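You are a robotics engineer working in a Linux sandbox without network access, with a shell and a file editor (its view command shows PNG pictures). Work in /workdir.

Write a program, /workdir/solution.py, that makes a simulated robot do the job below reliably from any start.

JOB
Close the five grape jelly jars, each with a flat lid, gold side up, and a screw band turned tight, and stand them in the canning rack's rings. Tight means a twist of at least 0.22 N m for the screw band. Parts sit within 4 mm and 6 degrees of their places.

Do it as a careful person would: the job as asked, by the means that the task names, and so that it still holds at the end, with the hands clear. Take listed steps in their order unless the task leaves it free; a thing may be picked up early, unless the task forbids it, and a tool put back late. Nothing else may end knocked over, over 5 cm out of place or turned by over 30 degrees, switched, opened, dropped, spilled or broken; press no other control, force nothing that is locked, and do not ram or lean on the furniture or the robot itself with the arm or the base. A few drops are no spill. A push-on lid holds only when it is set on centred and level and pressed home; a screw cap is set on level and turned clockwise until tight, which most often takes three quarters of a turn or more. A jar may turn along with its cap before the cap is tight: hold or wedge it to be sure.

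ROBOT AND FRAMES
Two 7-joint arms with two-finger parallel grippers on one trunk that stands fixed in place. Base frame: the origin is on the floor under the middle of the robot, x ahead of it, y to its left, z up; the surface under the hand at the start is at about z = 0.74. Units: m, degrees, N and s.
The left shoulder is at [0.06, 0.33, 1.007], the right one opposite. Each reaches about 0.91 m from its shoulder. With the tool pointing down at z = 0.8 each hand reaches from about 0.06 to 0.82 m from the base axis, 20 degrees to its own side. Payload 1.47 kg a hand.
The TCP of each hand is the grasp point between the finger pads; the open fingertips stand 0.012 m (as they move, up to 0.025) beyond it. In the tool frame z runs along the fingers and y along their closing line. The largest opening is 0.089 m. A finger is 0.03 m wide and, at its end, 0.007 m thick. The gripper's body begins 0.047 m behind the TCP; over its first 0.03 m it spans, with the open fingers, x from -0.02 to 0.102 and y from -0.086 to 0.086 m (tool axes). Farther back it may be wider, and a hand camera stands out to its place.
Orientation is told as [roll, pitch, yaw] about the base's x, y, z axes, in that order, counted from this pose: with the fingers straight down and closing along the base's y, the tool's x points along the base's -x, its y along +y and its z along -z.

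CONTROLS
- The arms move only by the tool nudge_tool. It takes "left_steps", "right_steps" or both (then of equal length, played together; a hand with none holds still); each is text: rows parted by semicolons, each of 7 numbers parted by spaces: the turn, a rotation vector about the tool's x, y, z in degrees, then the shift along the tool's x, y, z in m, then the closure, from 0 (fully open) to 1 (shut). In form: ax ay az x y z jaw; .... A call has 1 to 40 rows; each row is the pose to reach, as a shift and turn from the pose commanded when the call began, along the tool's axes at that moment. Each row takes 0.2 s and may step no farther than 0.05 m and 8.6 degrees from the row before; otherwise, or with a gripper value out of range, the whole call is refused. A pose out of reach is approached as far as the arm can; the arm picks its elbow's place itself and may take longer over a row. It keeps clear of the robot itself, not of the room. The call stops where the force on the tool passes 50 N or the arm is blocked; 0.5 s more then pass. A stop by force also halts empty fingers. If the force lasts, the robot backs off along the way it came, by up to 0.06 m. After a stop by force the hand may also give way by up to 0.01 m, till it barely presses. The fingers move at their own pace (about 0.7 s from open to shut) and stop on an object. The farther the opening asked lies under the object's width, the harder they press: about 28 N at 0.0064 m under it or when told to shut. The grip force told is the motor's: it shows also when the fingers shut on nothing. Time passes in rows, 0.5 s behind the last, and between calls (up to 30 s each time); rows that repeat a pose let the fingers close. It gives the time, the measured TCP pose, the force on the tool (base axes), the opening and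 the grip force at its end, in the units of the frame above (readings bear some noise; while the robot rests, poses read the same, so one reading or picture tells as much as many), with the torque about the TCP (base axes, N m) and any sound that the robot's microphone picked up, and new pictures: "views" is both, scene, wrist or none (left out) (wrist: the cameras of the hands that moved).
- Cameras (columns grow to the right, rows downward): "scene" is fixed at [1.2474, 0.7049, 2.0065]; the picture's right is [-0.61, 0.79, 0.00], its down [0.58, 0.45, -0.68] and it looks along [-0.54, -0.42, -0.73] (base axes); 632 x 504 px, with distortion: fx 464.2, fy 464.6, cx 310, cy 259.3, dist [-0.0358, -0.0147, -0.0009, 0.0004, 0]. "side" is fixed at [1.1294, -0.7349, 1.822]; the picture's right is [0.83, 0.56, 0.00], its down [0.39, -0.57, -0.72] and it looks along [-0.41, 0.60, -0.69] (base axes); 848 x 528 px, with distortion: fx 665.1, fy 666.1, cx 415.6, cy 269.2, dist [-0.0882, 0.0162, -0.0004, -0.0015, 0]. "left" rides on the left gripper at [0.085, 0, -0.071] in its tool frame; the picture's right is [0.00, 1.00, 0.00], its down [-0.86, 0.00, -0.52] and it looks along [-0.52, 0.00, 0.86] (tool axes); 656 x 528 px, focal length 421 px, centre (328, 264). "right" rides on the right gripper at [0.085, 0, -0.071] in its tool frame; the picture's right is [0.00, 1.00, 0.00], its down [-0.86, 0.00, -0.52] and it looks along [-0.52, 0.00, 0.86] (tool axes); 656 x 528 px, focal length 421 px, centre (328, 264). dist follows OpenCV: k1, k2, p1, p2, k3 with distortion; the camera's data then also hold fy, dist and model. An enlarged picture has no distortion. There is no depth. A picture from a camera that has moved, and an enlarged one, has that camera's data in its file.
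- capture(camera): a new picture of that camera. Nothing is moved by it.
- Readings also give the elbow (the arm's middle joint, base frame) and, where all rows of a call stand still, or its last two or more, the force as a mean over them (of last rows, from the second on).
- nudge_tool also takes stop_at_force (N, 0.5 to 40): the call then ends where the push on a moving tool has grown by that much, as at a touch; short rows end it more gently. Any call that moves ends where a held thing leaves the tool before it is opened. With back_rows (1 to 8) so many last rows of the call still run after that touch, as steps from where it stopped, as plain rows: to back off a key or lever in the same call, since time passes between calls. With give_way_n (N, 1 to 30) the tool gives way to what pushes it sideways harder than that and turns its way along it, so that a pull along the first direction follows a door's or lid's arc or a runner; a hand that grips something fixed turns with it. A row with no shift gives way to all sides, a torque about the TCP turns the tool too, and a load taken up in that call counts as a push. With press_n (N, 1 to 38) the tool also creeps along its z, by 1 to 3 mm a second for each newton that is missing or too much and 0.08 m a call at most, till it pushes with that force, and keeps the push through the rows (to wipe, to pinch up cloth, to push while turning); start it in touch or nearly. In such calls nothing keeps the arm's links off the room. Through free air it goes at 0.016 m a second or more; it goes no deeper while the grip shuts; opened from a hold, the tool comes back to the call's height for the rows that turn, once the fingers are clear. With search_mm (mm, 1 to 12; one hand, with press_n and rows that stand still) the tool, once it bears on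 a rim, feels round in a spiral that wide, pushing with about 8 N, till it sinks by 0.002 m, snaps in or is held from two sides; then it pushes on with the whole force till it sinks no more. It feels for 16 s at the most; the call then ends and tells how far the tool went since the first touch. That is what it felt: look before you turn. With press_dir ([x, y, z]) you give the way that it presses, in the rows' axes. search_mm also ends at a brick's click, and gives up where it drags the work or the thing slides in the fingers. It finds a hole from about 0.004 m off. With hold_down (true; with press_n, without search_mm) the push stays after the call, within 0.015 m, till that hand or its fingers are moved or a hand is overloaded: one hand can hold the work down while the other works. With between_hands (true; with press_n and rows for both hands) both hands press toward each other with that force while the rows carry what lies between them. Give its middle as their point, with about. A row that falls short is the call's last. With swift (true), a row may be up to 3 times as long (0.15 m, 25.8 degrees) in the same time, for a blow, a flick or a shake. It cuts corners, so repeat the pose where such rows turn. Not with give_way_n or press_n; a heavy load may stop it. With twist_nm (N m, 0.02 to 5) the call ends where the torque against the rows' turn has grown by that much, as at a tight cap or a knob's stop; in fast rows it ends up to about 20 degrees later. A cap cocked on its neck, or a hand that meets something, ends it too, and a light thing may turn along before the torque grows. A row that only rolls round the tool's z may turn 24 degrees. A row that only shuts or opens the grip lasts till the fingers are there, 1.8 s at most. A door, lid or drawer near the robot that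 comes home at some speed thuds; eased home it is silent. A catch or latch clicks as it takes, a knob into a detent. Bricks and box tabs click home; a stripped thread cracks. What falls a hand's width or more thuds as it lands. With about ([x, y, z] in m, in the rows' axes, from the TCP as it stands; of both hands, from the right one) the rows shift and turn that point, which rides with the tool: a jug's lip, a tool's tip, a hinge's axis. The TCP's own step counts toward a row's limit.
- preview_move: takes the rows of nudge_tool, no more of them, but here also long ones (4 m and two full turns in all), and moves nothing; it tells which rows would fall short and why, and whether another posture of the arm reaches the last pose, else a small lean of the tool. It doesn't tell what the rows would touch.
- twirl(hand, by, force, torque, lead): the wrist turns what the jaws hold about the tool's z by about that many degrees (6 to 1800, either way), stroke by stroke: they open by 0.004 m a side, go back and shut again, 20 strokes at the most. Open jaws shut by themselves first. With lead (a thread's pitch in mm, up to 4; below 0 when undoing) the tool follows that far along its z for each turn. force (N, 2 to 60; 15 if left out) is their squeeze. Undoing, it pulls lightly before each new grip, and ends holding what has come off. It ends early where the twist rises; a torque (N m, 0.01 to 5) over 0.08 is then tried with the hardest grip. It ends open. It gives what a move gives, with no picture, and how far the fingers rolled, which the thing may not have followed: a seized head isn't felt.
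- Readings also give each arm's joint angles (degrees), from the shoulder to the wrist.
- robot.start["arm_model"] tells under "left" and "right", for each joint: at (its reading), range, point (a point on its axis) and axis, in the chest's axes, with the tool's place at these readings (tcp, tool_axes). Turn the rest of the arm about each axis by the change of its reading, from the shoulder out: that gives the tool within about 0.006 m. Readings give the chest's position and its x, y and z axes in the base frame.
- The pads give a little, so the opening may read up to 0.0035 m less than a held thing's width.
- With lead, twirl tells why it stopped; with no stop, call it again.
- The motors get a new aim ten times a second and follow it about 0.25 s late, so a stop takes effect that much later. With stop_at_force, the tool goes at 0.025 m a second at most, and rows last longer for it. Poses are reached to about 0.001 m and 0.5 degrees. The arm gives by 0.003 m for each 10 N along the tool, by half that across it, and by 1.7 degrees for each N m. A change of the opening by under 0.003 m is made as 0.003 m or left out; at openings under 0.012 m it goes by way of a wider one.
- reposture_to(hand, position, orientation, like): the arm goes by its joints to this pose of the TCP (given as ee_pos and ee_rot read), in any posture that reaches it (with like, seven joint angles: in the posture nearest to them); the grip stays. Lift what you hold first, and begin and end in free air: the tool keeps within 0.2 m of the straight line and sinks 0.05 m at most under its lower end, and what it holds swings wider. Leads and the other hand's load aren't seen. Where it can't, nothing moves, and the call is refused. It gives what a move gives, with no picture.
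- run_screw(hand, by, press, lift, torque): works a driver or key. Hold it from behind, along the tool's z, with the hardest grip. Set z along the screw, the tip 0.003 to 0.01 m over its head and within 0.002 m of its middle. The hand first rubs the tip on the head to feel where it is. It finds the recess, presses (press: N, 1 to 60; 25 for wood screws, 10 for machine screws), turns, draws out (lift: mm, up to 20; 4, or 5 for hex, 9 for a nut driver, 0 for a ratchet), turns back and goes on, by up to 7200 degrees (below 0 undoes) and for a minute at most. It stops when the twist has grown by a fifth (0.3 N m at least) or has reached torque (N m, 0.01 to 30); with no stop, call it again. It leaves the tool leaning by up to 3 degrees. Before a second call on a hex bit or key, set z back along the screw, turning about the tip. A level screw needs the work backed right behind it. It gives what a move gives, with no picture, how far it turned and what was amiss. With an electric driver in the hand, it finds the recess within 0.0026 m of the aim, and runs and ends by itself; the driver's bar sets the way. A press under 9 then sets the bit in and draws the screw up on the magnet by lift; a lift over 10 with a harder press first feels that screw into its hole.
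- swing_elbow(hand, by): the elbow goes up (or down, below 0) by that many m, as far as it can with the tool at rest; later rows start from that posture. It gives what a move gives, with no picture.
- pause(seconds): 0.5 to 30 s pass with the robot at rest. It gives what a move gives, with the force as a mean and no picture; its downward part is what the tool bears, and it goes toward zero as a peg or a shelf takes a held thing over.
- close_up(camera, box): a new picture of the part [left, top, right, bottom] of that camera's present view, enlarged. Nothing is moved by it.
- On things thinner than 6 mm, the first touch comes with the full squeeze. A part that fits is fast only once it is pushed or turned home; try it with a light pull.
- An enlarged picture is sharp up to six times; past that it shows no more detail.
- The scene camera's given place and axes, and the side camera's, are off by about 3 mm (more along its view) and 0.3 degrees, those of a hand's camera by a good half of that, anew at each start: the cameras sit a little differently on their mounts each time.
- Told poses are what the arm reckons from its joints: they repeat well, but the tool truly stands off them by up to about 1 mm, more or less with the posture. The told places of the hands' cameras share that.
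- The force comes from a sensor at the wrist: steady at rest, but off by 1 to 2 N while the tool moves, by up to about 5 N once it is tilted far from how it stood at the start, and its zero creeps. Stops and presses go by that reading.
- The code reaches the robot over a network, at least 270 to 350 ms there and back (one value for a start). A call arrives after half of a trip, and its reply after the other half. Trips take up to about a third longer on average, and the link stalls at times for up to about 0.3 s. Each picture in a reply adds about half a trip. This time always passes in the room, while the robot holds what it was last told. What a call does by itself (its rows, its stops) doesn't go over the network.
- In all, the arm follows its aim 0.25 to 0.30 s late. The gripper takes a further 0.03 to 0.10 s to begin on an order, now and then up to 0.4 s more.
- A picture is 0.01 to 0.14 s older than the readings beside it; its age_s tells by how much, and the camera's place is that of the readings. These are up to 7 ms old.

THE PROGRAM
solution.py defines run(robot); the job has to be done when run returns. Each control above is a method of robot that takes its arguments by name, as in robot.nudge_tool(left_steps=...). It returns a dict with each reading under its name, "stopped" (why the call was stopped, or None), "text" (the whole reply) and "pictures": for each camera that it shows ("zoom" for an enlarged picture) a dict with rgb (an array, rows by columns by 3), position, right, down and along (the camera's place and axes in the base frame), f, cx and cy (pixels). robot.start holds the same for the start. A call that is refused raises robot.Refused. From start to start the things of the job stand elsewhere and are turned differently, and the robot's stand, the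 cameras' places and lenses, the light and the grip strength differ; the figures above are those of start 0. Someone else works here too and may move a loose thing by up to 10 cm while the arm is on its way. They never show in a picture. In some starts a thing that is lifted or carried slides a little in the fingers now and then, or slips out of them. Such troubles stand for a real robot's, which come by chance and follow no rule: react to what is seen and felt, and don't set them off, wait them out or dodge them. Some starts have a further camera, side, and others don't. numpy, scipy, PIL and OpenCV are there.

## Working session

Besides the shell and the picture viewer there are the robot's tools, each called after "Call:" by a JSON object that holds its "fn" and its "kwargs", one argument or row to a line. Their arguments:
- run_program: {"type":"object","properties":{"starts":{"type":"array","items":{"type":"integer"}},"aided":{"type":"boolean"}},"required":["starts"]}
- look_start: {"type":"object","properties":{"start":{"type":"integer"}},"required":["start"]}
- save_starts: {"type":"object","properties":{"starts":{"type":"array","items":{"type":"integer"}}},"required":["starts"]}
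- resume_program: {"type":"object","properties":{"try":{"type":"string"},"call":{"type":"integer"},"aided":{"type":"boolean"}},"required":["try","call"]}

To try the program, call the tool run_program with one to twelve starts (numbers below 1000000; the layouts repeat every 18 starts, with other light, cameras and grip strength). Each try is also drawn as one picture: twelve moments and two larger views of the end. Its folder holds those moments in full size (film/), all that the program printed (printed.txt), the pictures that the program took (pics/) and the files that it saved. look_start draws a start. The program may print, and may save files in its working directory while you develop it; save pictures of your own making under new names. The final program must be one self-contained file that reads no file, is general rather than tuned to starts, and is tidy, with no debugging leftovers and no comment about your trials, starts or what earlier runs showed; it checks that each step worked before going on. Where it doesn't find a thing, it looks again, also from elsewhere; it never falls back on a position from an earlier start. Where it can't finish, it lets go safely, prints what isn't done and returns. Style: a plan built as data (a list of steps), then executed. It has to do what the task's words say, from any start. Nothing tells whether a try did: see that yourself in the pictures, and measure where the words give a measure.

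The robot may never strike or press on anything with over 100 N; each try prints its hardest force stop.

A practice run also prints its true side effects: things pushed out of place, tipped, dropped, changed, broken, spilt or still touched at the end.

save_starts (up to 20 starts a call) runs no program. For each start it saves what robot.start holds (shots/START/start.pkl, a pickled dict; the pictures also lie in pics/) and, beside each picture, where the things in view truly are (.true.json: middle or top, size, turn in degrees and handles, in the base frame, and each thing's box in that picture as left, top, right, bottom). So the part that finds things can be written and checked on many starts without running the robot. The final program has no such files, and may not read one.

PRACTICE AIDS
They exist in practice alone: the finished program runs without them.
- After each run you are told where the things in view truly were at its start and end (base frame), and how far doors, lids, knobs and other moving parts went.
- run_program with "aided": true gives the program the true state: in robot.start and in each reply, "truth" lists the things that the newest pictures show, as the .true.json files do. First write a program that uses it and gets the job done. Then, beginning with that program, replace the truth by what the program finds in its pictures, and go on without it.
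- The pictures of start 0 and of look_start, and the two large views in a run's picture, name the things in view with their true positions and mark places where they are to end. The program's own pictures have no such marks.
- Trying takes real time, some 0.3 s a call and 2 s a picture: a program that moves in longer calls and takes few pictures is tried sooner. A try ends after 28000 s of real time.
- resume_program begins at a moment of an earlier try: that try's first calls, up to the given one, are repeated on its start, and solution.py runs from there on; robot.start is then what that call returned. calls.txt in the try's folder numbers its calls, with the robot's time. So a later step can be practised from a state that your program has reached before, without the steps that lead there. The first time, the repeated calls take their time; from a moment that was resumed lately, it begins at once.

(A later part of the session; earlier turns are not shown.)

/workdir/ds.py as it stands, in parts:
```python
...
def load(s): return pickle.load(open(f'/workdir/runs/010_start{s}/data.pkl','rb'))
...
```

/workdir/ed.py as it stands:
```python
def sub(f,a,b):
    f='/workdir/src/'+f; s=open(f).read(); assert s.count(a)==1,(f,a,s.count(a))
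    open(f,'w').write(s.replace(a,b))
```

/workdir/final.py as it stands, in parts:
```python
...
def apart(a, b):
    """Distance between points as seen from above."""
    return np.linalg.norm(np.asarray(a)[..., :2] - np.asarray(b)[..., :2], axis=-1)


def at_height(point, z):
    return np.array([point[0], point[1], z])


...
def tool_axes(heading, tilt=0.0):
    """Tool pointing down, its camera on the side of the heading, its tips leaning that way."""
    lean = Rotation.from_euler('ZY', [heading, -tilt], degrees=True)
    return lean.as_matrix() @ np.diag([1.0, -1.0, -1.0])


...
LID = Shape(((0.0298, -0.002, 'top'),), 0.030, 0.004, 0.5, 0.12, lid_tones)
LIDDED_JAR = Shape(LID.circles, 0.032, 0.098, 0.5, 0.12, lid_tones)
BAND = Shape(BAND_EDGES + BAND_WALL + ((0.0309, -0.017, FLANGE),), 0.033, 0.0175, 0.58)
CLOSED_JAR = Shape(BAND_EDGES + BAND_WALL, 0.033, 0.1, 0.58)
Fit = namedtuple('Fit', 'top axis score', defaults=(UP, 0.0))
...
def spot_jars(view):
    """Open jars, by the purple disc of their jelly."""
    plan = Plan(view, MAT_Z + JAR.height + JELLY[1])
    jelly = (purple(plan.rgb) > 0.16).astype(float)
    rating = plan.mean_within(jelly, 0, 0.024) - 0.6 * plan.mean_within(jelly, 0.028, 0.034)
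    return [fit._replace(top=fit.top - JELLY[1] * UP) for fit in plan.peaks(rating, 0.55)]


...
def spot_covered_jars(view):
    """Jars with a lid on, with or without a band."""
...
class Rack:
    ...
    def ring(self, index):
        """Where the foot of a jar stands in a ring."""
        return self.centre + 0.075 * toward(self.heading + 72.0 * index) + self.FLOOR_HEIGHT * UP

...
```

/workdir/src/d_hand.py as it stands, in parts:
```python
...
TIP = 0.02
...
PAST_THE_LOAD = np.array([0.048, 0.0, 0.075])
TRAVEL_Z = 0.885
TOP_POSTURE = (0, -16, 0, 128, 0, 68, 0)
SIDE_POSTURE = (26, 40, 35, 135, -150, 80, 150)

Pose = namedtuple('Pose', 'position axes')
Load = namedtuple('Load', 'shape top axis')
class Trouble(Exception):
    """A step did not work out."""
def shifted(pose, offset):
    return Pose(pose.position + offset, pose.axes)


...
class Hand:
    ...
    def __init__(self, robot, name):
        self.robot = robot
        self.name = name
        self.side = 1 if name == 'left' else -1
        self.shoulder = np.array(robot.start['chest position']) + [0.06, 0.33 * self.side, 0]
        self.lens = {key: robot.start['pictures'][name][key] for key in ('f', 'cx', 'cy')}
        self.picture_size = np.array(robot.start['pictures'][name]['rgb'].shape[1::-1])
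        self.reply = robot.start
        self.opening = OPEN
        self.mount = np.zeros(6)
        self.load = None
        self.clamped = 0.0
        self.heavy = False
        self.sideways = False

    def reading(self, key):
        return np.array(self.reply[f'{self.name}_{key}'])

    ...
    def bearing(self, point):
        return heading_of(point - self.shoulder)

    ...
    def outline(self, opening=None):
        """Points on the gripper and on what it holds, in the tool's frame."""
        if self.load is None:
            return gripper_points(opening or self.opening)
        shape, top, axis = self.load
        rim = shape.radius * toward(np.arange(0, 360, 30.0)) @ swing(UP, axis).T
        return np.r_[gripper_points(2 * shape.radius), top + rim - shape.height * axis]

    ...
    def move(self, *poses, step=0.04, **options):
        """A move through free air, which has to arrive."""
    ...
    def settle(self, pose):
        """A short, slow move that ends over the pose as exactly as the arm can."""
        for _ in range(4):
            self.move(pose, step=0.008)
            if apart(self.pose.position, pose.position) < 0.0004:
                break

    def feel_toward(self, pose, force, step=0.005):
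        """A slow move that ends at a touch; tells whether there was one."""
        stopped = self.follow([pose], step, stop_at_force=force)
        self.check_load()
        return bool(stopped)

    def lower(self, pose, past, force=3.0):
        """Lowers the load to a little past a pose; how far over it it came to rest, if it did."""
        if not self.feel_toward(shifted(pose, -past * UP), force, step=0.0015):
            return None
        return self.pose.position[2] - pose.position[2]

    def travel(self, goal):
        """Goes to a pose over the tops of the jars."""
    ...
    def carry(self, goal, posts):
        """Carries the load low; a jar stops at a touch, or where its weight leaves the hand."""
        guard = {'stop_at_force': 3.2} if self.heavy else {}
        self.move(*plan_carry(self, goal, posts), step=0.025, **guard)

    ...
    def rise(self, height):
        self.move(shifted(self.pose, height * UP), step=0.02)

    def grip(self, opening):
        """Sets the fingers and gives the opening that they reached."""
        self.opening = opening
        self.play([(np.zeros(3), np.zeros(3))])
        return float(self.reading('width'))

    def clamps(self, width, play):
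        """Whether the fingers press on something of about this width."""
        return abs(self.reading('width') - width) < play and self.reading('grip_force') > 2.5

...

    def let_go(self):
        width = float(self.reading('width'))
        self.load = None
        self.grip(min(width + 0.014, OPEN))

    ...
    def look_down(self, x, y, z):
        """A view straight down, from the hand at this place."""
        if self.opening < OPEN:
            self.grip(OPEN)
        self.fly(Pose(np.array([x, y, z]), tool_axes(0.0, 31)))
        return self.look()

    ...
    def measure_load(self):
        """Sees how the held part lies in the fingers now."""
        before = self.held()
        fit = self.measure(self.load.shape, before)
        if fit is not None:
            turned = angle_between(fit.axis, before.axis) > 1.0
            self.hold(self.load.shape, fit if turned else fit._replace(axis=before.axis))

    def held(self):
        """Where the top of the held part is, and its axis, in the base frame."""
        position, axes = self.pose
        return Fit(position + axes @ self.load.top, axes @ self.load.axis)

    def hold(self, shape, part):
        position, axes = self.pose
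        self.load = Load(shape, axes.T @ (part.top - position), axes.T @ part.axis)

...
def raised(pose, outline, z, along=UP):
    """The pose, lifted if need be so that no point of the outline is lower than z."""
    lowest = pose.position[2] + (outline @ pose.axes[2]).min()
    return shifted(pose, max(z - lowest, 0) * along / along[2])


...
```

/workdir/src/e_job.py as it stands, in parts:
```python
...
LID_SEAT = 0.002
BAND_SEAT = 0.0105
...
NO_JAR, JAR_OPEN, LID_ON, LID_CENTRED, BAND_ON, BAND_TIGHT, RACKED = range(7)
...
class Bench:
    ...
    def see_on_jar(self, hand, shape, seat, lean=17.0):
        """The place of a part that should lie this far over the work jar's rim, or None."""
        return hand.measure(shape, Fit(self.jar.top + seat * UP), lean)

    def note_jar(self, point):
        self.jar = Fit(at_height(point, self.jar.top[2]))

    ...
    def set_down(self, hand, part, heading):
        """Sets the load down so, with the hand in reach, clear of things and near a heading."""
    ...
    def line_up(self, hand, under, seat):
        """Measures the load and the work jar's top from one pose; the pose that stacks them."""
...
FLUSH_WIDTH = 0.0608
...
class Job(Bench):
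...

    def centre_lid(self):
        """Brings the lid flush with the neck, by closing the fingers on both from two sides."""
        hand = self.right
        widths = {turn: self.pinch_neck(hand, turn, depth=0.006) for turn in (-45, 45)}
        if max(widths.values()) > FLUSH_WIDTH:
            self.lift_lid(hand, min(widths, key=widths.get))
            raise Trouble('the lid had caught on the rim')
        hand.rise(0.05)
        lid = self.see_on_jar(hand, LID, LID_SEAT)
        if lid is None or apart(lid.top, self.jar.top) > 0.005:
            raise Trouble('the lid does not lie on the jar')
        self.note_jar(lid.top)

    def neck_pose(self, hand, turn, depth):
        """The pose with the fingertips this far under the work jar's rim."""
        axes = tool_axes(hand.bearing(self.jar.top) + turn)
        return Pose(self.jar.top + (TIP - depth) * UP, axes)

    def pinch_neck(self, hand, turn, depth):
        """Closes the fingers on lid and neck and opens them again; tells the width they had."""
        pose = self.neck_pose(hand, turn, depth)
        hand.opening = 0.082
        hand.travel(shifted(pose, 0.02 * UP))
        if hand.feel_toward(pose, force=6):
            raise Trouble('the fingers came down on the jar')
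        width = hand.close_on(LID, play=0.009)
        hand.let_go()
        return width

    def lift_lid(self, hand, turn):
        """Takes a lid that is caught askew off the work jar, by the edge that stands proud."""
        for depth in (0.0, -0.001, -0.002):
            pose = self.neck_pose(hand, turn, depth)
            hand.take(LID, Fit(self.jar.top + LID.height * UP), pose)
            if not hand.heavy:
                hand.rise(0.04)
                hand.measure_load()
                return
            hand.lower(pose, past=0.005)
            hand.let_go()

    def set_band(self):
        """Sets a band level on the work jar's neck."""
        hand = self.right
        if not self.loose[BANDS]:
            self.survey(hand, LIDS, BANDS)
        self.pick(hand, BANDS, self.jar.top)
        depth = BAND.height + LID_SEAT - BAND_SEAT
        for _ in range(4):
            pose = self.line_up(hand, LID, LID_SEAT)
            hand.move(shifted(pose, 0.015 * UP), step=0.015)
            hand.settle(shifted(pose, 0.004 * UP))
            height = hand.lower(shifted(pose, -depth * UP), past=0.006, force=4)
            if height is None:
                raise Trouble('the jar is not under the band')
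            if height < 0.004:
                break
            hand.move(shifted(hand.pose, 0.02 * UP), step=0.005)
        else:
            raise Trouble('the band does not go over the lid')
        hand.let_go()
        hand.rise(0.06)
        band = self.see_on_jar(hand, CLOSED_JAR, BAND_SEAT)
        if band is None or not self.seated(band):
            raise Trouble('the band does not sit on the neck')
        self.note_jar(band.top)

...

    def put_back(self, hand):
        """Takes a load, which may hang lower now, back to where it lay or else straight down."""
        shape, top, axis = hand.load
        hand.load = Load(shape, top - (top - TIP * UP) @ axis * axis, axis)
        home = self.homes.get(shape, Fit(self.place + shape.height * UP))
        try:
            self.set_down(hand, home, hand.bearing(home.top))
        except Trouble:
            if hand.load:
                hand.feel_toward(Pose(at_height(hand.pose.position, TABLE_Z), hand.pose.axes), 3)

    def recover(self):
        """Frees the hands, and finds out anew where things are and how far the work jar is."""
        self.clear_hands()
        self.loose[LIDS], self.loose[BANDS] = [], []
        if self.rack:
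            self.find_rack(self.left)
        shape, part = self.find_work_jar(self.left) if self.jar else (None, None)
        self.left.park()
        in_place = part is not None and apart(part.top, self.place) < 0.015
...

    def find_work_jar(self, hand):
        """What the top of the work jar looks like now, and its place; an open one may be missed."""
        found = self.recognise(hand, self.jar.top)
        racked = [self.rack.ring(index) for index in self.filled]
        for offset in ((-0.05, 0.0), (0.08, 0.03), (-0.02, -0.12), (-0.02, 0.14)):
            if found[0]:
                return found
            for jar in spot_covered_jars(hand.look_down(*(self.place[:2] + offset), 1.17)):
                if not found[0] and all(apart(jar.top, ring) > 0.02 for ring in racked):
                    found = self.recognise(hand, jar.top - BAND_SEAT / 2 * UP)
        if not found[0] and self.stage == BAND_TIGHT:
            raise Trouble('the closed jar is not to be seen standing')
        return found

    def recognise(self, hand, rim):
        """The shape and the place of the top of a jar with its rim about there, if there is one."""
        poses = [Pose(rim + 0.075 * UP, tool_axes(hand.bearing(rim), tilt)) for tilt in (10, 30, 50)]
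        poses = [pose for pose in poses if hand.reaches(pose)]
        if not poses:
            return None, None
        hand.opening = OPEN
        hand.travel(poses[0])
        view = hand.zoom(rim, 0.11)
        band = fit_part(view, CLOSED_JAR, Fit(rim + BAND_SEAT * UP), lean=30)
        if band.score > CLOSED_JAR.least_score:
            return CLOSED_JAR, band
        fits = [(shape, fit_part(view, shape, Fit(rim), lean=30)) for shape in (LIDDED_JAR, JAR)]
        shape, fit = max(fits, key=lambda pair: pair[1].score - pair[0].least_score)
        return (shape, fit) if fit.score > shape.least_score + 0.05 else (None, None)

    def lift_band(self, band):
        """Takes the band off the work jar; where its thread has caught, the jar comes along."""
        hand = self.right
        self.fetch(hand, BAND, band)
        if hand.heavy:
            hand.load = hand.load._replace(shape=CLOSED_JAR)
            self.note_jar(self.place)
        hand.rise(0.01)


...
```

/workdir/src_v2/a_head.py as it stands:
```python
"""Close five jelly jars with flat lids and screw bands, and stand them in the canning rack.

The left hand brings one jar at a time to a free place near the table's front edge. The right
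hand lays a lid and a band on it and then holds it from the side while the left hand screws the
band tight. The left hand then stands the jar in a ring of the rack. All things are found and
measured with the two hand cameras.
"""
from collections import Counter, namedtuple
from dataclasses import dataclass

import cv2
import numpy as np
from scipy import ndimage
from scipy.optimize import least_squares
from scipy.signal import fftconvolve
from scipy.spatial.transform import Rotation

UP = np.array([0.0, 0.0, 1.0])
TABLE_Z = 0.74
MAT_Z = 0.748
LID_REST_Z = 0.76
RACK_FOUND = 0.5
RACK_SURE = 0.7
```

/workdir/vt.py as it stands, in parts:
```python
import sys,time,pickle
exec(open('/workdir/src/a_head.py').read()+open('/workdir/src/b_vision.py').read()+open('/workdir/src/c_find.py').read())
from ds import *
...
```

```bash
cd /workdir && cat > /tmp/p4.py <<'EOF'
from ed import sub
H='d_hand.py'; J='e_job.py'
sub(H, "        self.heavy = False\n", "        self.weight = 0.0\n")
sub(H, "        guard = {'stop_at_force': 3.2} if self.heavy else {}\n", "        guard = {} if self.load.shape in (LID, BAND) else {'stop_at_force': 3.2}\n")
a=open('/workdir/src/'+H).read()
i=a.index('    def clamps(self'); j=a.index('    def let_go(self):')
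a=a[:i]+'''    def clamps(self, least, most):
        """Whether the fingers press on something with a width between these."""
        return least < self.reading('width') < most and self.reading('grip_force') > 2.5

    def close_on(self, shape, spare=0.0025):
        """Grips a part, a thin lid with no more than a moderate force; tells the width."""
        for opening in (0.056, 0.0525, 0.049) if shape is LID else (0.0,):
            self.clamped = self.grip(opening)
            if self.reading('grip_force') > 10:
                break
        if not self.clamps(2 * shape.radius - 0.0045, 2 * shape.radius + spare):
            raise Trouble(f'the {self.name} fingers did not close on their part')
        return self.clamped

    def check_load(self):
        """Notices a grip that has given way, and keeps hold of a load that is still there."""
        if self.load and not self.clamps(self.clamped - 0.002, self.clamped + 0.002):
            self.clamped = self.grip(self.opening)
            if not self.clamps(0.054, 0.07):
                self.load = None
            raise Trouble(f'something slipped in the {self.name} hand')

    def take(self, shape, part, pose):
        """Brings the fingers down round a part, grips it, lifts it a little and weighs it."""
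        self.opening = 2 * shape.radius + 0.014
        self.travel(raised(pose, self.outline(), part.top[2] + 0.012, part.axis))
        if self.feel_toward(pose, force=6):
            if self.pose.position[2] - pose.position[2] > 0.004:
                raise Trouble('the fingers came down on something')
            self.rise(0.002)
        unladen = self.reading('wrist_force')[2]
        self.close_on(shape)
        self.hold(shape, part)
        self.load = self.load._replace(top=self.load.top * [1, 0, 1])
        self.ease_up()
        self.weight = unladen - self.reading('wrist_force')[2]
        if shape not in (LID, BAND) and self.weight < JAR_WEIGHT / 2:
            raise Trouble('the jar did not come along')

    def ease_up(self):
        """Lifts the load a little, so slowly that it comes free without a jerk."""
        self.move(shifted(self.pose, 0.015 * UP), step=0.0015)

'''+a[j:]
open('/workdir/src/'+H,'w').write(a)
sub(H, "TRAVEL_Z = 0.885\n", "TRAVEL_Z = 0.885\nJAR_WEIGHT = 4.2\n")
a=open('/workdir/src/'+J).read()
i=a.index('    def centre_lid(self'); j=a.index('    def set_band(self):')
a=a[:i]+'''    def centre_lid(self):
        """Brings the lid flush with the neck, by closing the fingers on both from two sides."""
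        hand = self.right
        flush = [self.pinch_neck(hand, turn) < FLUSH_WIDTH for turn in (-45, 45)]
        hand.rise(0.05)
        lid = self.see_on_jar(hand, LID, LID_SEAT)
        if lid is None:
            raise Trouble('the lid does not lie on the jar')
        if not all(flush) or apart(lid.top, self.jar.top) > 0.004:
            self.lift_lid(hand, lid, 45 if flush[1] else -45)
            raise Trouble('the lid had caught on the rim')
        self.note_jar(lid.top)

    def pinch_neck(self, hand, turn):
        """Closes the fingers on lid and neck and opens them again; tells the width they had."""
        axes = tool_axes(hand.bearing(self.jar.top) + turn)
        pose = Pose(self.jar.top + (TIP - 0.006) * UP, axes)
        hand.opening = 0.082
        hand.travel(shifted(pose, 0.02 * UP))
        if hand.feel_toward(pose, force=6):
            raise Trouble('the fingers came down on the jar')
        width = hand.close_on(LID, spare=0.008)
        hand.let_go()
        return width

    def lift_lid(self, hand, lid, turn):
        """Takes a lid that lies askew off the work jar, with the fingertips just over the rim."""
        axes = tool_axes(hand.bearing(self.jar.top) + turn)
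        for height in (0.0, 0.001, 0.002):
            pose = Pose(at_height(lid.top, self.jar.top[2] + TIP + height), axes)
            hand.take(LID, lid, pose)
            if hand.weight < JAR_WEIGHT / 2:
                hand.rise(0.04)
                hand.measure_load()
                return
            hand.lower(pose, past=0.005)
            hand.let_go()

'''+a[j:]
i=a.index('        depth = BAND.height + LID_SEAT - BAND_SEAT'); j=a.index("        else:\n            raise Trouble('the band does not go over the lid')")
a=a[:i]+'''        for _ in range(4):
            pose = self.line_up(hand, LID, LID_SEAT)
            hand.move(shifted(pose, 0.015 * UP), step=0.015)
            hand.settle(shifted(pose, 0.004 * UP))
            if hand.lower(pose, past=0.017, force=4) is None:
                hand.measure_load()
            height = hand.held().top[2] - self.jar.top[2] - BAND_SEAT
            if height < -0.006:
                raise Trouble('the jar is not under the band')
            if height < 0.004:
                break
            hand.ease_up()
'''+a[j:]
i=a.index('    def put_back(self, hand):'); j=a.index('    def recover(self):')
a=a[:i]+'''    def put_back(self, hand):
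        """Takes a load, which may hang lower now, back to where it lay or else straight down."""
        shape, top, axis = hand.load
        hand.load = Load(shape, top - (top - TIP * UP) @ axis * axis, axis)
        home = self.homes.get(shape, Fit(self.place + shape.height * UP))
        for _ in range(2):
            if hand.load:
                with suppress(Trouble):
                    hand.ease_up()
                    self.set_down(hand, home, hand.bearing(home.top))
        if hand.load:
            hand.feel_toward(Pose(at_height(hand.pose.position, TABLE_Z), hand.pose.axes), force=3)

'''+a[j:]
i=a.index('    def find_work_jar(self, hand):'); j=a.index('    def recognise(self, hand, rim):')
a=a[:i]+'''    def find_work_jar(self, hand):
        """What the top of the work jar looks like now, and its place; an open one may be missed."""
        racked = [self.rack.ring(index) for index in self.filled]
        last_seen = [self.jar.top]
        for offset in ((-0.05, 0.0), (0.08, 0.03), (-0.02, -0.12), (-0.02, 0.14)):
            view = hand.look_down(*(self.place[:2] + offset), 1.17)
            tops = [jar.top for jar in spot_covered_jars(view) + spot_jars(view)
                    if all(apart(jar.top, ring) > 0.02 for ring in racked)]
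            tops.sort(key=lambda top: apart(top, self.jar.top))
            if tops and apart(tops[0], self.jar.top) > 0.03:
                tops = last_seen + tops
            for top in tops + last_seen:
                shape, part = self.recognise(hand, at_height(top, self.jar.top[2]))
                if shape in (LIDDED_JAR, CLOSED_JAR) or shape and apart(top, self.jar.top) < 0.03:
                    return shape, part
            last_seen = []
        if self.stage == BAND_TIGHT:
            raise Trouble('the closed jar is not to be seen standing')
        return None, None

'''+a[j:]
open('/workdir/src/'+J,'w').write(a)
sub(J, "        if hand.heavy:\n            hand.load = hand.load._replace(shape=CLOSED_JAR)\n            self.note_jar(self.place)\n        hand.rise(0.01)\n",
 "        if hand.weight > JAR_WEIGHT / 2:\n            hand.load = hand.load._replace(shape=CLOSED_JAR)\n            self.note_jar(self.place)\n")
sub('a_head.py', "from dataclasses import dataclass\n", "from contextlib import suppress\nfrom dataclasses import dataclass\n")
EOF
python3 - <<'EOF'
import sys; sys.path.insert(0,'/workdir'); exec(open('/tmp/p4.py').read())
EOF
./build.sh
```

```text
1501 final.py
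```

```bash
cd /workdir && ls && wc -l src/*.py solution.py && cat build.sh && cat src/a_head.py
```

```text
__pycache__
build.sh
c.sh
dev.py
ds.py
e1.py
e2.py
e3.py
e4.py
e5.py
e6.py
ed.py
exp_head.py
f1.py
faults.py
final.py
geo.py
geo2.py
keep_v1.py
keep_v2.py
lg.sh
mont.py
mounts.pkl
pc.py
pics
rp.py
runs
seat.py
shots
side.py
solution.py
src
src_v2
st.py
start0
summ.py
t1.py
t10.py
t11.py
t2.py
t20.py
t21.py
t3.py
t30.py
t4.py
t40.py
t41.py
t5.py
t6.py
t7.py
t8.py
t9.py
tk.py
tr.sh
v
vt.py
x1.py
x2.py
    24 src/a_head.py
   239 src/b_vision.py
   195 src/c_find.py
   422 src/d_hand.py
   621 src/e_job.py
  1501 solution.py
  3002 total
#!/bin/bash
cd /workdir; cat src/*.py > final.py; cp final.py solution.py
[ "$1" = dev ] && cat dev.py >> solution.py
python3 -m py_compile solution.py && wc -l final.py
"""Close five jelly jars with flat lids and screw bands, and stand them in the canning rack.

The left hand brings one jar at a time to a free place near the table's front edge. The right
hand lays a lid and a band on it and then holds it from the side while the left hand screws the
band tight. The left hand then stands the jar in a ring of the rack. All things are found and
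measured with the two hand cameras.
"""
from collections import Counter, namedtuple
from contextlib import suppress
from dataclasses import dataclass

import cv2
import numpy as np
from scipy import ndimage
from scipy.optimize import least_squares
from scipy.signal import fftconvolve
from scipy.spatial.transform import Rotation

UP = np.array([0.0, 0.0, 1.0])
TABLE_Z = 0.74
MAT_Z = 0.748
LID_REST_Z = 0.76
RACK_FOUND = 0.5
RACK_SURE = 0.7
```

```bash
cd /workdir && cat src/b_vision.py
```

```text
# ---------------------------------------------------------------------------------- geometry

def unit(vector):
    return vector / np.linalg.norm(vector, axis=-1, keepdims=True)


def toward(heading):
    """Level unit vector for a heading in degrees."""
    angle = np.radians(heading)
    return np.stack([np.cos(angle), np.sin(angle), np.zeros_like(angle)], axis=-1)


def heading_of(vector):
    return np.degrees(np.arctan2(vector[1], vector[0]))


def angle_between(a, b):
    return np.degrees(np.arccos(np.clip(unit(a) @ unit(b), -1, 1)))


def apart(a, b):
    """Distance between points as seen from above."""
    return np.linalg.norm(np.asarray(a)[..., :2] - np.asarray(b)[..., :2], axis=-1)


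def at_height(point, z):
    return np.array([point[0], point[1], z])


def swing(start, end):
    """The shortest rotation that turns one direction into another."""
    axis = np.cross(start, end)
    angle = np.radians(angle_between(start, end))
    return Rotation.from_rotvec(axis / (np.linalg.norm(axis) + 1e-12) * angle).as_matrix()


def tool_axes(heading, tilt=0.0):
    """Tool pointing down, its camera on the side of the heading, its tips leaning that way."""
    lean = Rotation.from_euler('ZY', [heading, -tilt], degrees=True)
    return lean.as_matrix() @ np.diag([1.0, -1.0, -1.0])


# ------------------------------------------------------------------------------------ vision

def tones(rgb):
    """Colours on a scale that makes edges in shade as strong as edges in light."""
    return np.sqrt(rgb + 10)


def purple(rgb):
    red, green, blue = np.moveaxis(rgb, -1, 0)
    return (np.minimum(red, 1.5 * blue) - green) / (red + green + blue + 30)


def gold(rgb):
    red, green, blue = np.moveaxis(rgb, -1, 0)
    return (green - blue) / (red + green + blue + 30)


def jelly_tones(rgb):
    return 3 * purple(rgb)[..., None]


def lid_tones(rgb):
    return np.dstack([0.1 * tones(rgb), 4 * gold(rgb)])


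def edge_field(image, faint):
    """Thin edges as complex numbers: strength from 0 to 1, and twice the normal's angle."""
    image = ndimage.gaussian_filter(image, (1.2, 1.2, 0))
    dy, dx = np.gradient(image, axis=(0, 1))
    tensor = ((dx + 1j * dy) ** 2).sum(axis=2)
    slope = np.sqrt(np.abs(tensor))
    normal = np.sqrt(tensor) / (slope + 1e-9)
    y, x = np.indices(slope.shape, np.float32)
    crest = np.ones(slope.shape, bool)
    for side in (normal, -normal):
        crest &= slope >= cv2.remap(slope, x + side.real, y + side.imag, cv2.INTER_LINEAR)
    return crest * normal ** 2 * slope ** 2 / (slope ** 2 + faint ** 2)


def spread(edges, sigma):
    """Widens thin edges, keeping their height; two channels for the two parts of each number."""
    parts = np.dstack([edges.real, edges.imag]).astype(np.float32)
    return cv2.GaussianBlur(parts, (0, 0), sigma) * np.float32(sigma * np.sqrt(2 * np.pi))


class View:
    """A picture from a hand's camera, with that camera's mounting error taken out."""

    def __init__(self, picture, mount):
        self.rgb = picture['rgb'].astype(np.float32)
        told = np.array([picture['right'], picture['down'], picture['along']])
        self.told_axes = Rotation.from_matrix(told).as_matrix()
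        self.origin = np.array(picture['position']) + mount[:3] @ self.told_axes
        self.axes = Rotation.from_rotvec(mount[3:]).as_matrix() @ self.told_axes
        self.focal = picture['f']
        self.middle = np.array([picture['cx'], picture['cy']]) - 0.5

    def project(self, points):
        local = (points - self.origin) @ self.axes.T
        return self.middle + self.focal * local[..., :2] / np.maximum(local[..., 2:], 0.01)

    def shows(self, points):
        pixels = self.project(points)
        return np.all((pixels >= 0) & (pixels <= np.array(self.rgb.shape[1::-1]) - 1), axis=-1)

    def sample(self, image, points, border=cv2.BORDER_CONSTANT):
        pixels = self.project(points).astype(np.float32)
        return cv2.remap(image, pixels, None, cv2.INTER_LINEAR, borderMode=border)

    def pixels_per_metre(self, point):
        return self.focal / ((point - self.origin) @ self.axes[2])


@dataclass(frozen=True)
class Shape:
    """A round part as circles (radius, height over its top, where each can be seen)."""
    circles: tuple
    radius: float
    height: float
    least_score: float
    doubt: float = 0.0
    channels: object = tones

    def outline(self, eye):
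        """Points and tangents of the edges that show from the eye, all in the part's frame."""
        spokes = toward(np.arange(0, 360, 6.0))
        points, tangents = [], []
        for radius, height, seen in self.circles:
            ring = radius * spokes + height * UP
            sight = eye - ring
            if seen == 'top':
                keep = np.ones(len(ring), bool)
            elif seen == 'wall':
                keep = (sight * spokes).sum(axis=1) > 0
            else:
                window_radius, window_height = seen
                crossing = ring + sight * (window_height - height) / sight[:, 2:]
                keep = apart(crossing, UP) < window_radius
            points.append(ring[keep])
            tangents.append(np.cross(UP, spokes[keep]))
        return np.concatenate(points), np.concatenate(tangents)


FLANGE = (0.0253, 0.0)
JELLY = (0.0255, -0.0065)
MOUTH = (0.0258, 0.0)
BAND_EDGES = ((*FLANGE, 'top'), (0.0303, 0.0, 'top'), (0.0315, -0.0011, 'top'))
BAND_WALL = ((0.0317, -0.0127, 'wall'), (0.0324, -0.0146, 'wall'))
JAR = Shape(((*JELLY, MOUTH), (*MOUTH, JELLY)), 0.032, 0.096, 0.45, 0.0, jelly_tones)
LID = Shape(((0.0298, -0.002, 'top'),), 0.030, 0.004, 0.5, 0.12, lid_tones)
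LIDDED_JAR = Shape(LID.circles, 0.032, 0.098, 0.5, 0.12, lid_tones)
BAND = Shape(BAND_EDGES + BAND_WALL + ((0.0309, -0.017, FLANGE),), 0.033, 0.0175, 0.58)
CLOSED_JAR = Shape(BAND_EDGES + BAND_WALL, 0.033, 0.1, 0.58)

Fit = namedtuple('Fit', 'top axis score', defaults=(UP, 0.0))


class Evidence:
    """Tells how well outlines lie on the edges of a view, coarsely and finely."""

    def __init__(self, view, channels, near, widths):
        self.view = view
        edges = edge_field(channels(view.rgb), faint=0.09)
        scale = view.pixels_per_metre(near)
        self.maps = [spread(edges, max(width * scale, 0.9)) for width in widths]

    def directions(self, points, tangents):
        along = self.view.project(points + 1e-4 * tangents) - self.view.project(points)
        normal = -(unit(along) @ [1, 1j]) ** 2
        return np.stack([normal.real, normal.imag], axis=-1)

    def rate(self, level, outlines, directions):
        match = (self.view.sample(self.maps[level], outlines) * directions).sum(axis=-1)
        return np.tanh(1.5 * match).mean(axis=-1)


def evolve(rate, crowd, rng, gather):
    """Differential evolution, which roams widely or gathers round the best; best ones first."""
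    ratings = rate(crowd)
    for _ in range(22 if gather else 120):
        a, b = rng.integers(len(crowd), size=(2, len(crowd)))
        leaders = rng.choice(np.argsort(-ratings)[:len(crowd) // 5], len(crowd))
        stride = rng.uniform(0.1, 0.9, (len(crowd), 1)) ** 2
        trials = crowd + stride * (crowd[a] - crowd[b] + gather * (crowd[leaders] - crowd))
        tried = rate(trials)
        crowd = np.where((tried > ratings)[:, None], trials, crowd)
        ratings = np.maximum(tried, ratings)
    order = np.argsort(-ratings)
    return crowd[order], ratings[order]


def search(evidence, shape, guess, play, lean, rng):
    """The place of a round part's top and its axis, this near a guess (m across, along; degrees)."""
    frame = swing(UP, guess.axis)
    limits = np.array([play[0], play[0], play[1], np.radians(lean), np.radians(lean)])

    def poses(crowd):
        turn = Rotation.from_rotvec(np.c_[crowd[:, 3:], np.zeros(len(crowd))])
        return guess.top + crowd[:, :3] @ frame.T, frame @ turn.as_matrix()

    crowd = rng.uniform(-1, 1, (3000, 5)) * limits
    best = np.zeros((1, 5))
    for level, size in enumerate((200, 120, 60)):
        (centre,), (turn,) = poses(best)
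        points, tangents = shape.outline((evidence.view.origin - centre) @ turn)
        directions = evidence.directions(centre + points @ turn.T, tangents @ turn.T)

        def rate(crowd):
            centres, turns = poses(crowd)
            outlines = centres[:, None] + points @ turns.transpose(0, 2, 1)
            excess = np.maximum(np.abs(crowd) / limits - 1, 0).sum(axis=1)
            leaning = np.linalg.norm(crowd[:, 3:], axis=1)
            return evidence.rate(level, outlines, directions) - excess - 0.08 * leaning

        if level:
            jitter = rng.normal(size=(1000, 5)) * np.minimum(limits, [5e-4, 5e-4, 1e-3, .03, .03])
            crowd = np.r_[crowd, rng.choice(crowd, 1000) + jitter / level]
        crowd, ratings = evolve(rate, crowd[np.argsort(-rate(crowd))[:size]], rng, level > 0)
        best = crowd[:1]
    (centre,), (turn,) = poses(best)
    return Fit(centre, turn[:, 2], ratings[0])


def fit_part(view, shape, guess, lean=17.0):
    """A round part's place near a guess. Without a lean, its height and axis are taken as known."""
    rng = np.random.default_rng(0)
    evidence = Evidence(view, shape.channels, guess.top, (0.0007, 0.0004, 0.0002))

    expected = search(evidence, shape, guess, (0.012, 0.003), 1.0, rng)
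    if not lean:
        return expected
    near = search(evidence, shape, guess, (0.005, 0.005), 7.0, rng)
    wide = search(evidence, shape, guess, (0.012, 0.018), lean, rng)
    free = max(near, wide, key=lambda fit: fit.score)
    return free if free.score > expected.score + shape.doubt else expected
```

```bash
cd /workdir && cat src/c_find.py
```

```text
class Plan:
    """A view redrawn as seen from straight above on a level plane, in cells of a millimetre."""
    CELL = 0.001

    def __init__(self, view, z, x_range=(0.3, 1.0), y_range=(-0.55, 0.8)):
        x, y = np.meshgrid(np.arange(*x_range, self.CELL), np.arange(*y_range, self.CELL))
        points = np.dstack([x, y, np.full_like(x, z)])
        shown = view.shows(points)
        box = np.ix_(shown.any(axis=1), shown.any(axis=0))
        self.points, self.shown = points[box], shown[box]
        self.rgb = view.sample(view.rgb, self.points, cv2.BORDER_REPLICATE)

    def offsets(self, radius):
        reach = int(radius / self.CELL) + 3
        y, x = np.mgrid[-reach:reach + 1, -reach:reach + 1] * self.CELL
        return x + 1j * y

    def edges(self):
        return edge_field(tones(self.rgb), faint=0.12) * self.shown

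    def ring_match(self, edges, radius, slack=0.001):
        """For each cell, the share of a circle round it that runs along edges."""
        offsets = self.offsets(radius + 2 * slack)
        ring = np.exp(-0.5 * ((np.abs(offsets) - radius) / slack) ** 2)
        kernel = ring * np.exp(-2j * np.angle(offsets)) * self.CELL / (2 * np.pi * radius)
        return fftconvolve(edges, kernel, mode='same').real

    def mean_within(self, values, inner, outer):
        distance = np.abs(self.offsets(outer))
        kernel = (distance >= inner) & (distance <= outer)
        return fftconvolve(values * self.shown, kernel / kernel.sum(), mode='same')

    def peaks(self, rating, least):
        """The places that are rated best in their surroundings, the very best first."""
        tops = (rating == ndimage.maximum_filter(rating, 71)) & (rating > least)
        fits = [Fit(point, UP, score) for point, score in zip(self.points[tops], rating[tops])]
        return sorted(fits, key=lambda fit: -fit.score)


def spot_jars(view):
    """Open jars, by the purple disc of their jelly."""
    plan = Plan(view, MAT_Z + JAR.height + JELLY[1])
    jelly = (purple(plan.rgb) > 0.16).astype(float)
    rating = plan.mean_within(jelly, 0, 0.024) - 0.6 * plan.mean_within(jelly, 0.028, 0.034)
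    return [fit._replace(top=fit.top - JELLY[1] * UP) for fit in plan.peaks(rating, 0.55)]


def golden_disc(plan):
    """For each cell, whether a lid-sized disc round it is gold."""
    tint = gold(plan.rgb)
    inside, rim, around = (plan.mean_within(tint, *span)
                           for span in ((0, 0.028), (0.026, 0.03), (0.032, 0.036)))
    return (inside > around + 0.04) | (rim > 0.1)


def flange(plan, edges):
    """For each cell, how well both edges of a band's flange run round it."""
    return np.minimum(plan.ring_match(edges, FLANGE[0]), plan.ring_match(edges, 0.0312))


def spot_lids(view):
    """Lids, by their round outline and their gold."""
    plan = Plan(view, LID_REST_Z)
    return plan.peaks(plan.ring_match(plan.edges(), LID.radius) * golden_disc(plan), 0.42)


def spot_bands(view):
    """Bands, by the two edges of their grey flange."""
    plan = Plan(view, MAT_Z + BAND.height)
    over_jelly = plan.mean_within(purple(plan.rgb), 0, 0.02) > 0.05
    return plan.peaks(flange(plan, plan.edges()) * ~golden_disc(plan) * ~over_jelly, 0.42)


def spot_covered_jars(view):
    """Jars with a lid on, with or without a band."""
    plan = Plan(view, TABLE_Z + CLOSED_JAR.height + 0.003)
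    edges = plan.edges()
    rating = np.maximum(flange(plan, edges), plan.ring_match(edges, LID.radius))
    tint = gold(plan.rgb)
    golden = plan.mean_within(tint, 0, 0.022) > plan.mean_within(tint, 0.034, 0.042) + 0.015
    return plan.peaks(rating * golden, 0.45)


def in_sight(view, points, balls):
    """Which points the view shows past the balls, given as rows of x, y, z and radius."""
    rays = points - view.origin
    centres = balls[:, :3] - view.origin
    depth = unit(rays) @ centres.T
    covered = (centres ** 2).sum(axis=1) - depth ** 2 < balls[:, 3] ** 2
    nearer = depth < np.linalg.norm(rays, axis=1, keepdims=True)
    return view.shows(points) & ~(covered & nearer).any(axis=1)


@dataclass(frozen=True)
class Rack:
    """The canning rack: the middle of its foot, and the heading of its first ring."""
    centre: np.ndarray
    heading: float
    score: float = 0.0

    RADIUS = 0.112
    RING_HEIGHT = 0.031
    FLOOR_HEIGHT = 0.004

    def ring(self, index):
        """Where the foot of a jar stands in a ring."""
        return self.centre + 0.075 * toward(self.heading + 72.0 * index) + self.FLOOR_HEIGHT * UP

    def numbered_like(self, earlier):
        """This rack, or the earlier one's turn where the two differ only by whole rings."""
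        turn = (self.heading - earlier.heading + 36) % 72 - 36
        return Rack(self.centre, earlier.heading + turn, self.score)

    def handles(self):
        bearings = self.heading + np.array([80.0, 90.0, 100.0, -80.0, -90.0, -100.0])
        return self.centre + 0.12 * toward(bearings) + 0.063 * UP

    def wires(self):
        """Points along the wires, and the wires' directions there."""
        circles = [(at_height(self.ring(k), self.centre[2] + self.RING_HEIGHT), 0.0354)
                   for k in range(5)]
        circles += [(self.centre + 0.002 * UP, radius) for radius in (0.04, self.RADIUS)]
        spokes = toward(self.heading + np.arange(0, 360, 5.0))
        points = [middle + radius * spokes for middle, radius in circles]
        tangents = [np.cross(UP, spokes)] * len(circles)
        first, across = toward(self.heading), toward(self.heading + 90.0)
        for offset, direction in [(0.02 * k * first, across) for k in range(-5, 6)] + [(0, first)]:
            steps = np.linspace(-1, 1, 14)[:, None] * np.sqrt(0.108 ** 2 - np.sum(offset ** 2))
            points.append(self.centre + offset + steps * direction + 0.003 * UP)
            tangents.append(np.tile(direction, (14, 1)))
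        return np.concatenate(points), np.concatenate(tangents)


def fit_rack(view, guess, balls, evidence=None):
    """The rack's place and turn, searched for near a guess."""
    rng = np.random.default_rng(0)
    evidence = evidence or Evidence(view, tones, guess.centre, (0.0025, 0.0013))
    points, tangents = guess.wires()
    seen = in_sight(view, points, balls)
    if seen.sum() < 60:
        return Rack(guess.centre, guess.heading)
    points, directions = points[seen], evidence.directions(points[seen], tangents[seen])
    limits = np.array([0.007, 0.007, 0.004, np.radians(4)])
    crowd = rng.uniform(-1, 1, (1500, 4)) * limits
    for level, size in enumerate((100, 50)):
        def rate(crowd):
            turns = Rotation.from_rotvec(crowd[:, 3:] * UP).as_matrix()
            wires = (points - guess.centre) @ turns.transpose(0, 2, 1) + guess.centre
            excess = np.maximum(np.abs(crowd) / limits - 1, 0).sum(axis=1)
            return evidence.rate(level, wires + crowd[:, None, :3], directions) - excess

        crowd = np.r_[crowd, rng.choice(crowd, 300) + rng.normal(size=(300, 4)) * limits / 8]
        crowd, ratings = evolve(rate, crowd[np.argsort(-rate(crowd))[:size]], rng, True)
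    return Rack(guess.centre + crowd[0, :3], guess.heading + np.degrees(crowd[0, 3]), ratings[0])


def spot_rack(view, balls):
    """The rack, wherever it stands in the view: first its round foot, then its turn."""
    plan = Plan(view, TABLE_Z + 0.002)
    feet = plan.peaks(plan.ring_match(plan.edges(), Rack.RADIUS, slack=0.0015), 0.1)
    best = Rack(np.zeros(3), 0.0)
    for foot in feet[:3]:
        centre = at_height(foot.top, TABLE_Z)
        evidence = Evidence(view, tones, centre, (0.0025, 0.0013))

        def rate(rack):
            points, tangents = rack.wires()
            return evidence.rate(0, points[None], evidence.directions(points, tangents))[0]

        rough = max((Rack(centre, heading) for heading in np.arange(0, 180, 2.0)), key=rate)
        for heading in rough.heading + np.arange(0, 360, 36.0):
            best = max(best, fit_rack(view, Rack(centre, heading), balls, evidence),
                       key=lambda rack: rack.score)
        if best.score > RACK_FOUND:
            break
    return best


def bare_table(view, rack):
    """Points on the table round the rack, and how far each is from any edge or thing."""
    plan = Plan(view, TABLE_Z)
    shades = tones(plan.rgb)
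    slope = np.linalg.norm([ndimage.gaussian_gradient_magnitude(channel, 1.2)
                            for channel in np.moveaxis(shades, -1, 0)], axis=0)
    distance = apart(plan.points, rack.centre)
    beside_rack = (distance > 0.118) & (distance < 0.135) & plan.shown
    wood = np.median(shades[beside_rack].mean(axis=-1))
    plain = (slope < 0.035 * wood) & (shades.mean(axis=-1) > 0.55 * wood) & plan.shown
    plain = ndimage.binary_erosion(plain, iterations=2)
    patches, _ = ndimage.label(plain)
    in_front = plain & beside_rack & (plan.points[..., 0] < rack.centre[0])
    table = plain & (patches == np.bincount(patches[in_front], minlength=1).argmax())
    return plan.points, (ndimage.distance_transform_edt(table) + 2) * Plan.CELL
```

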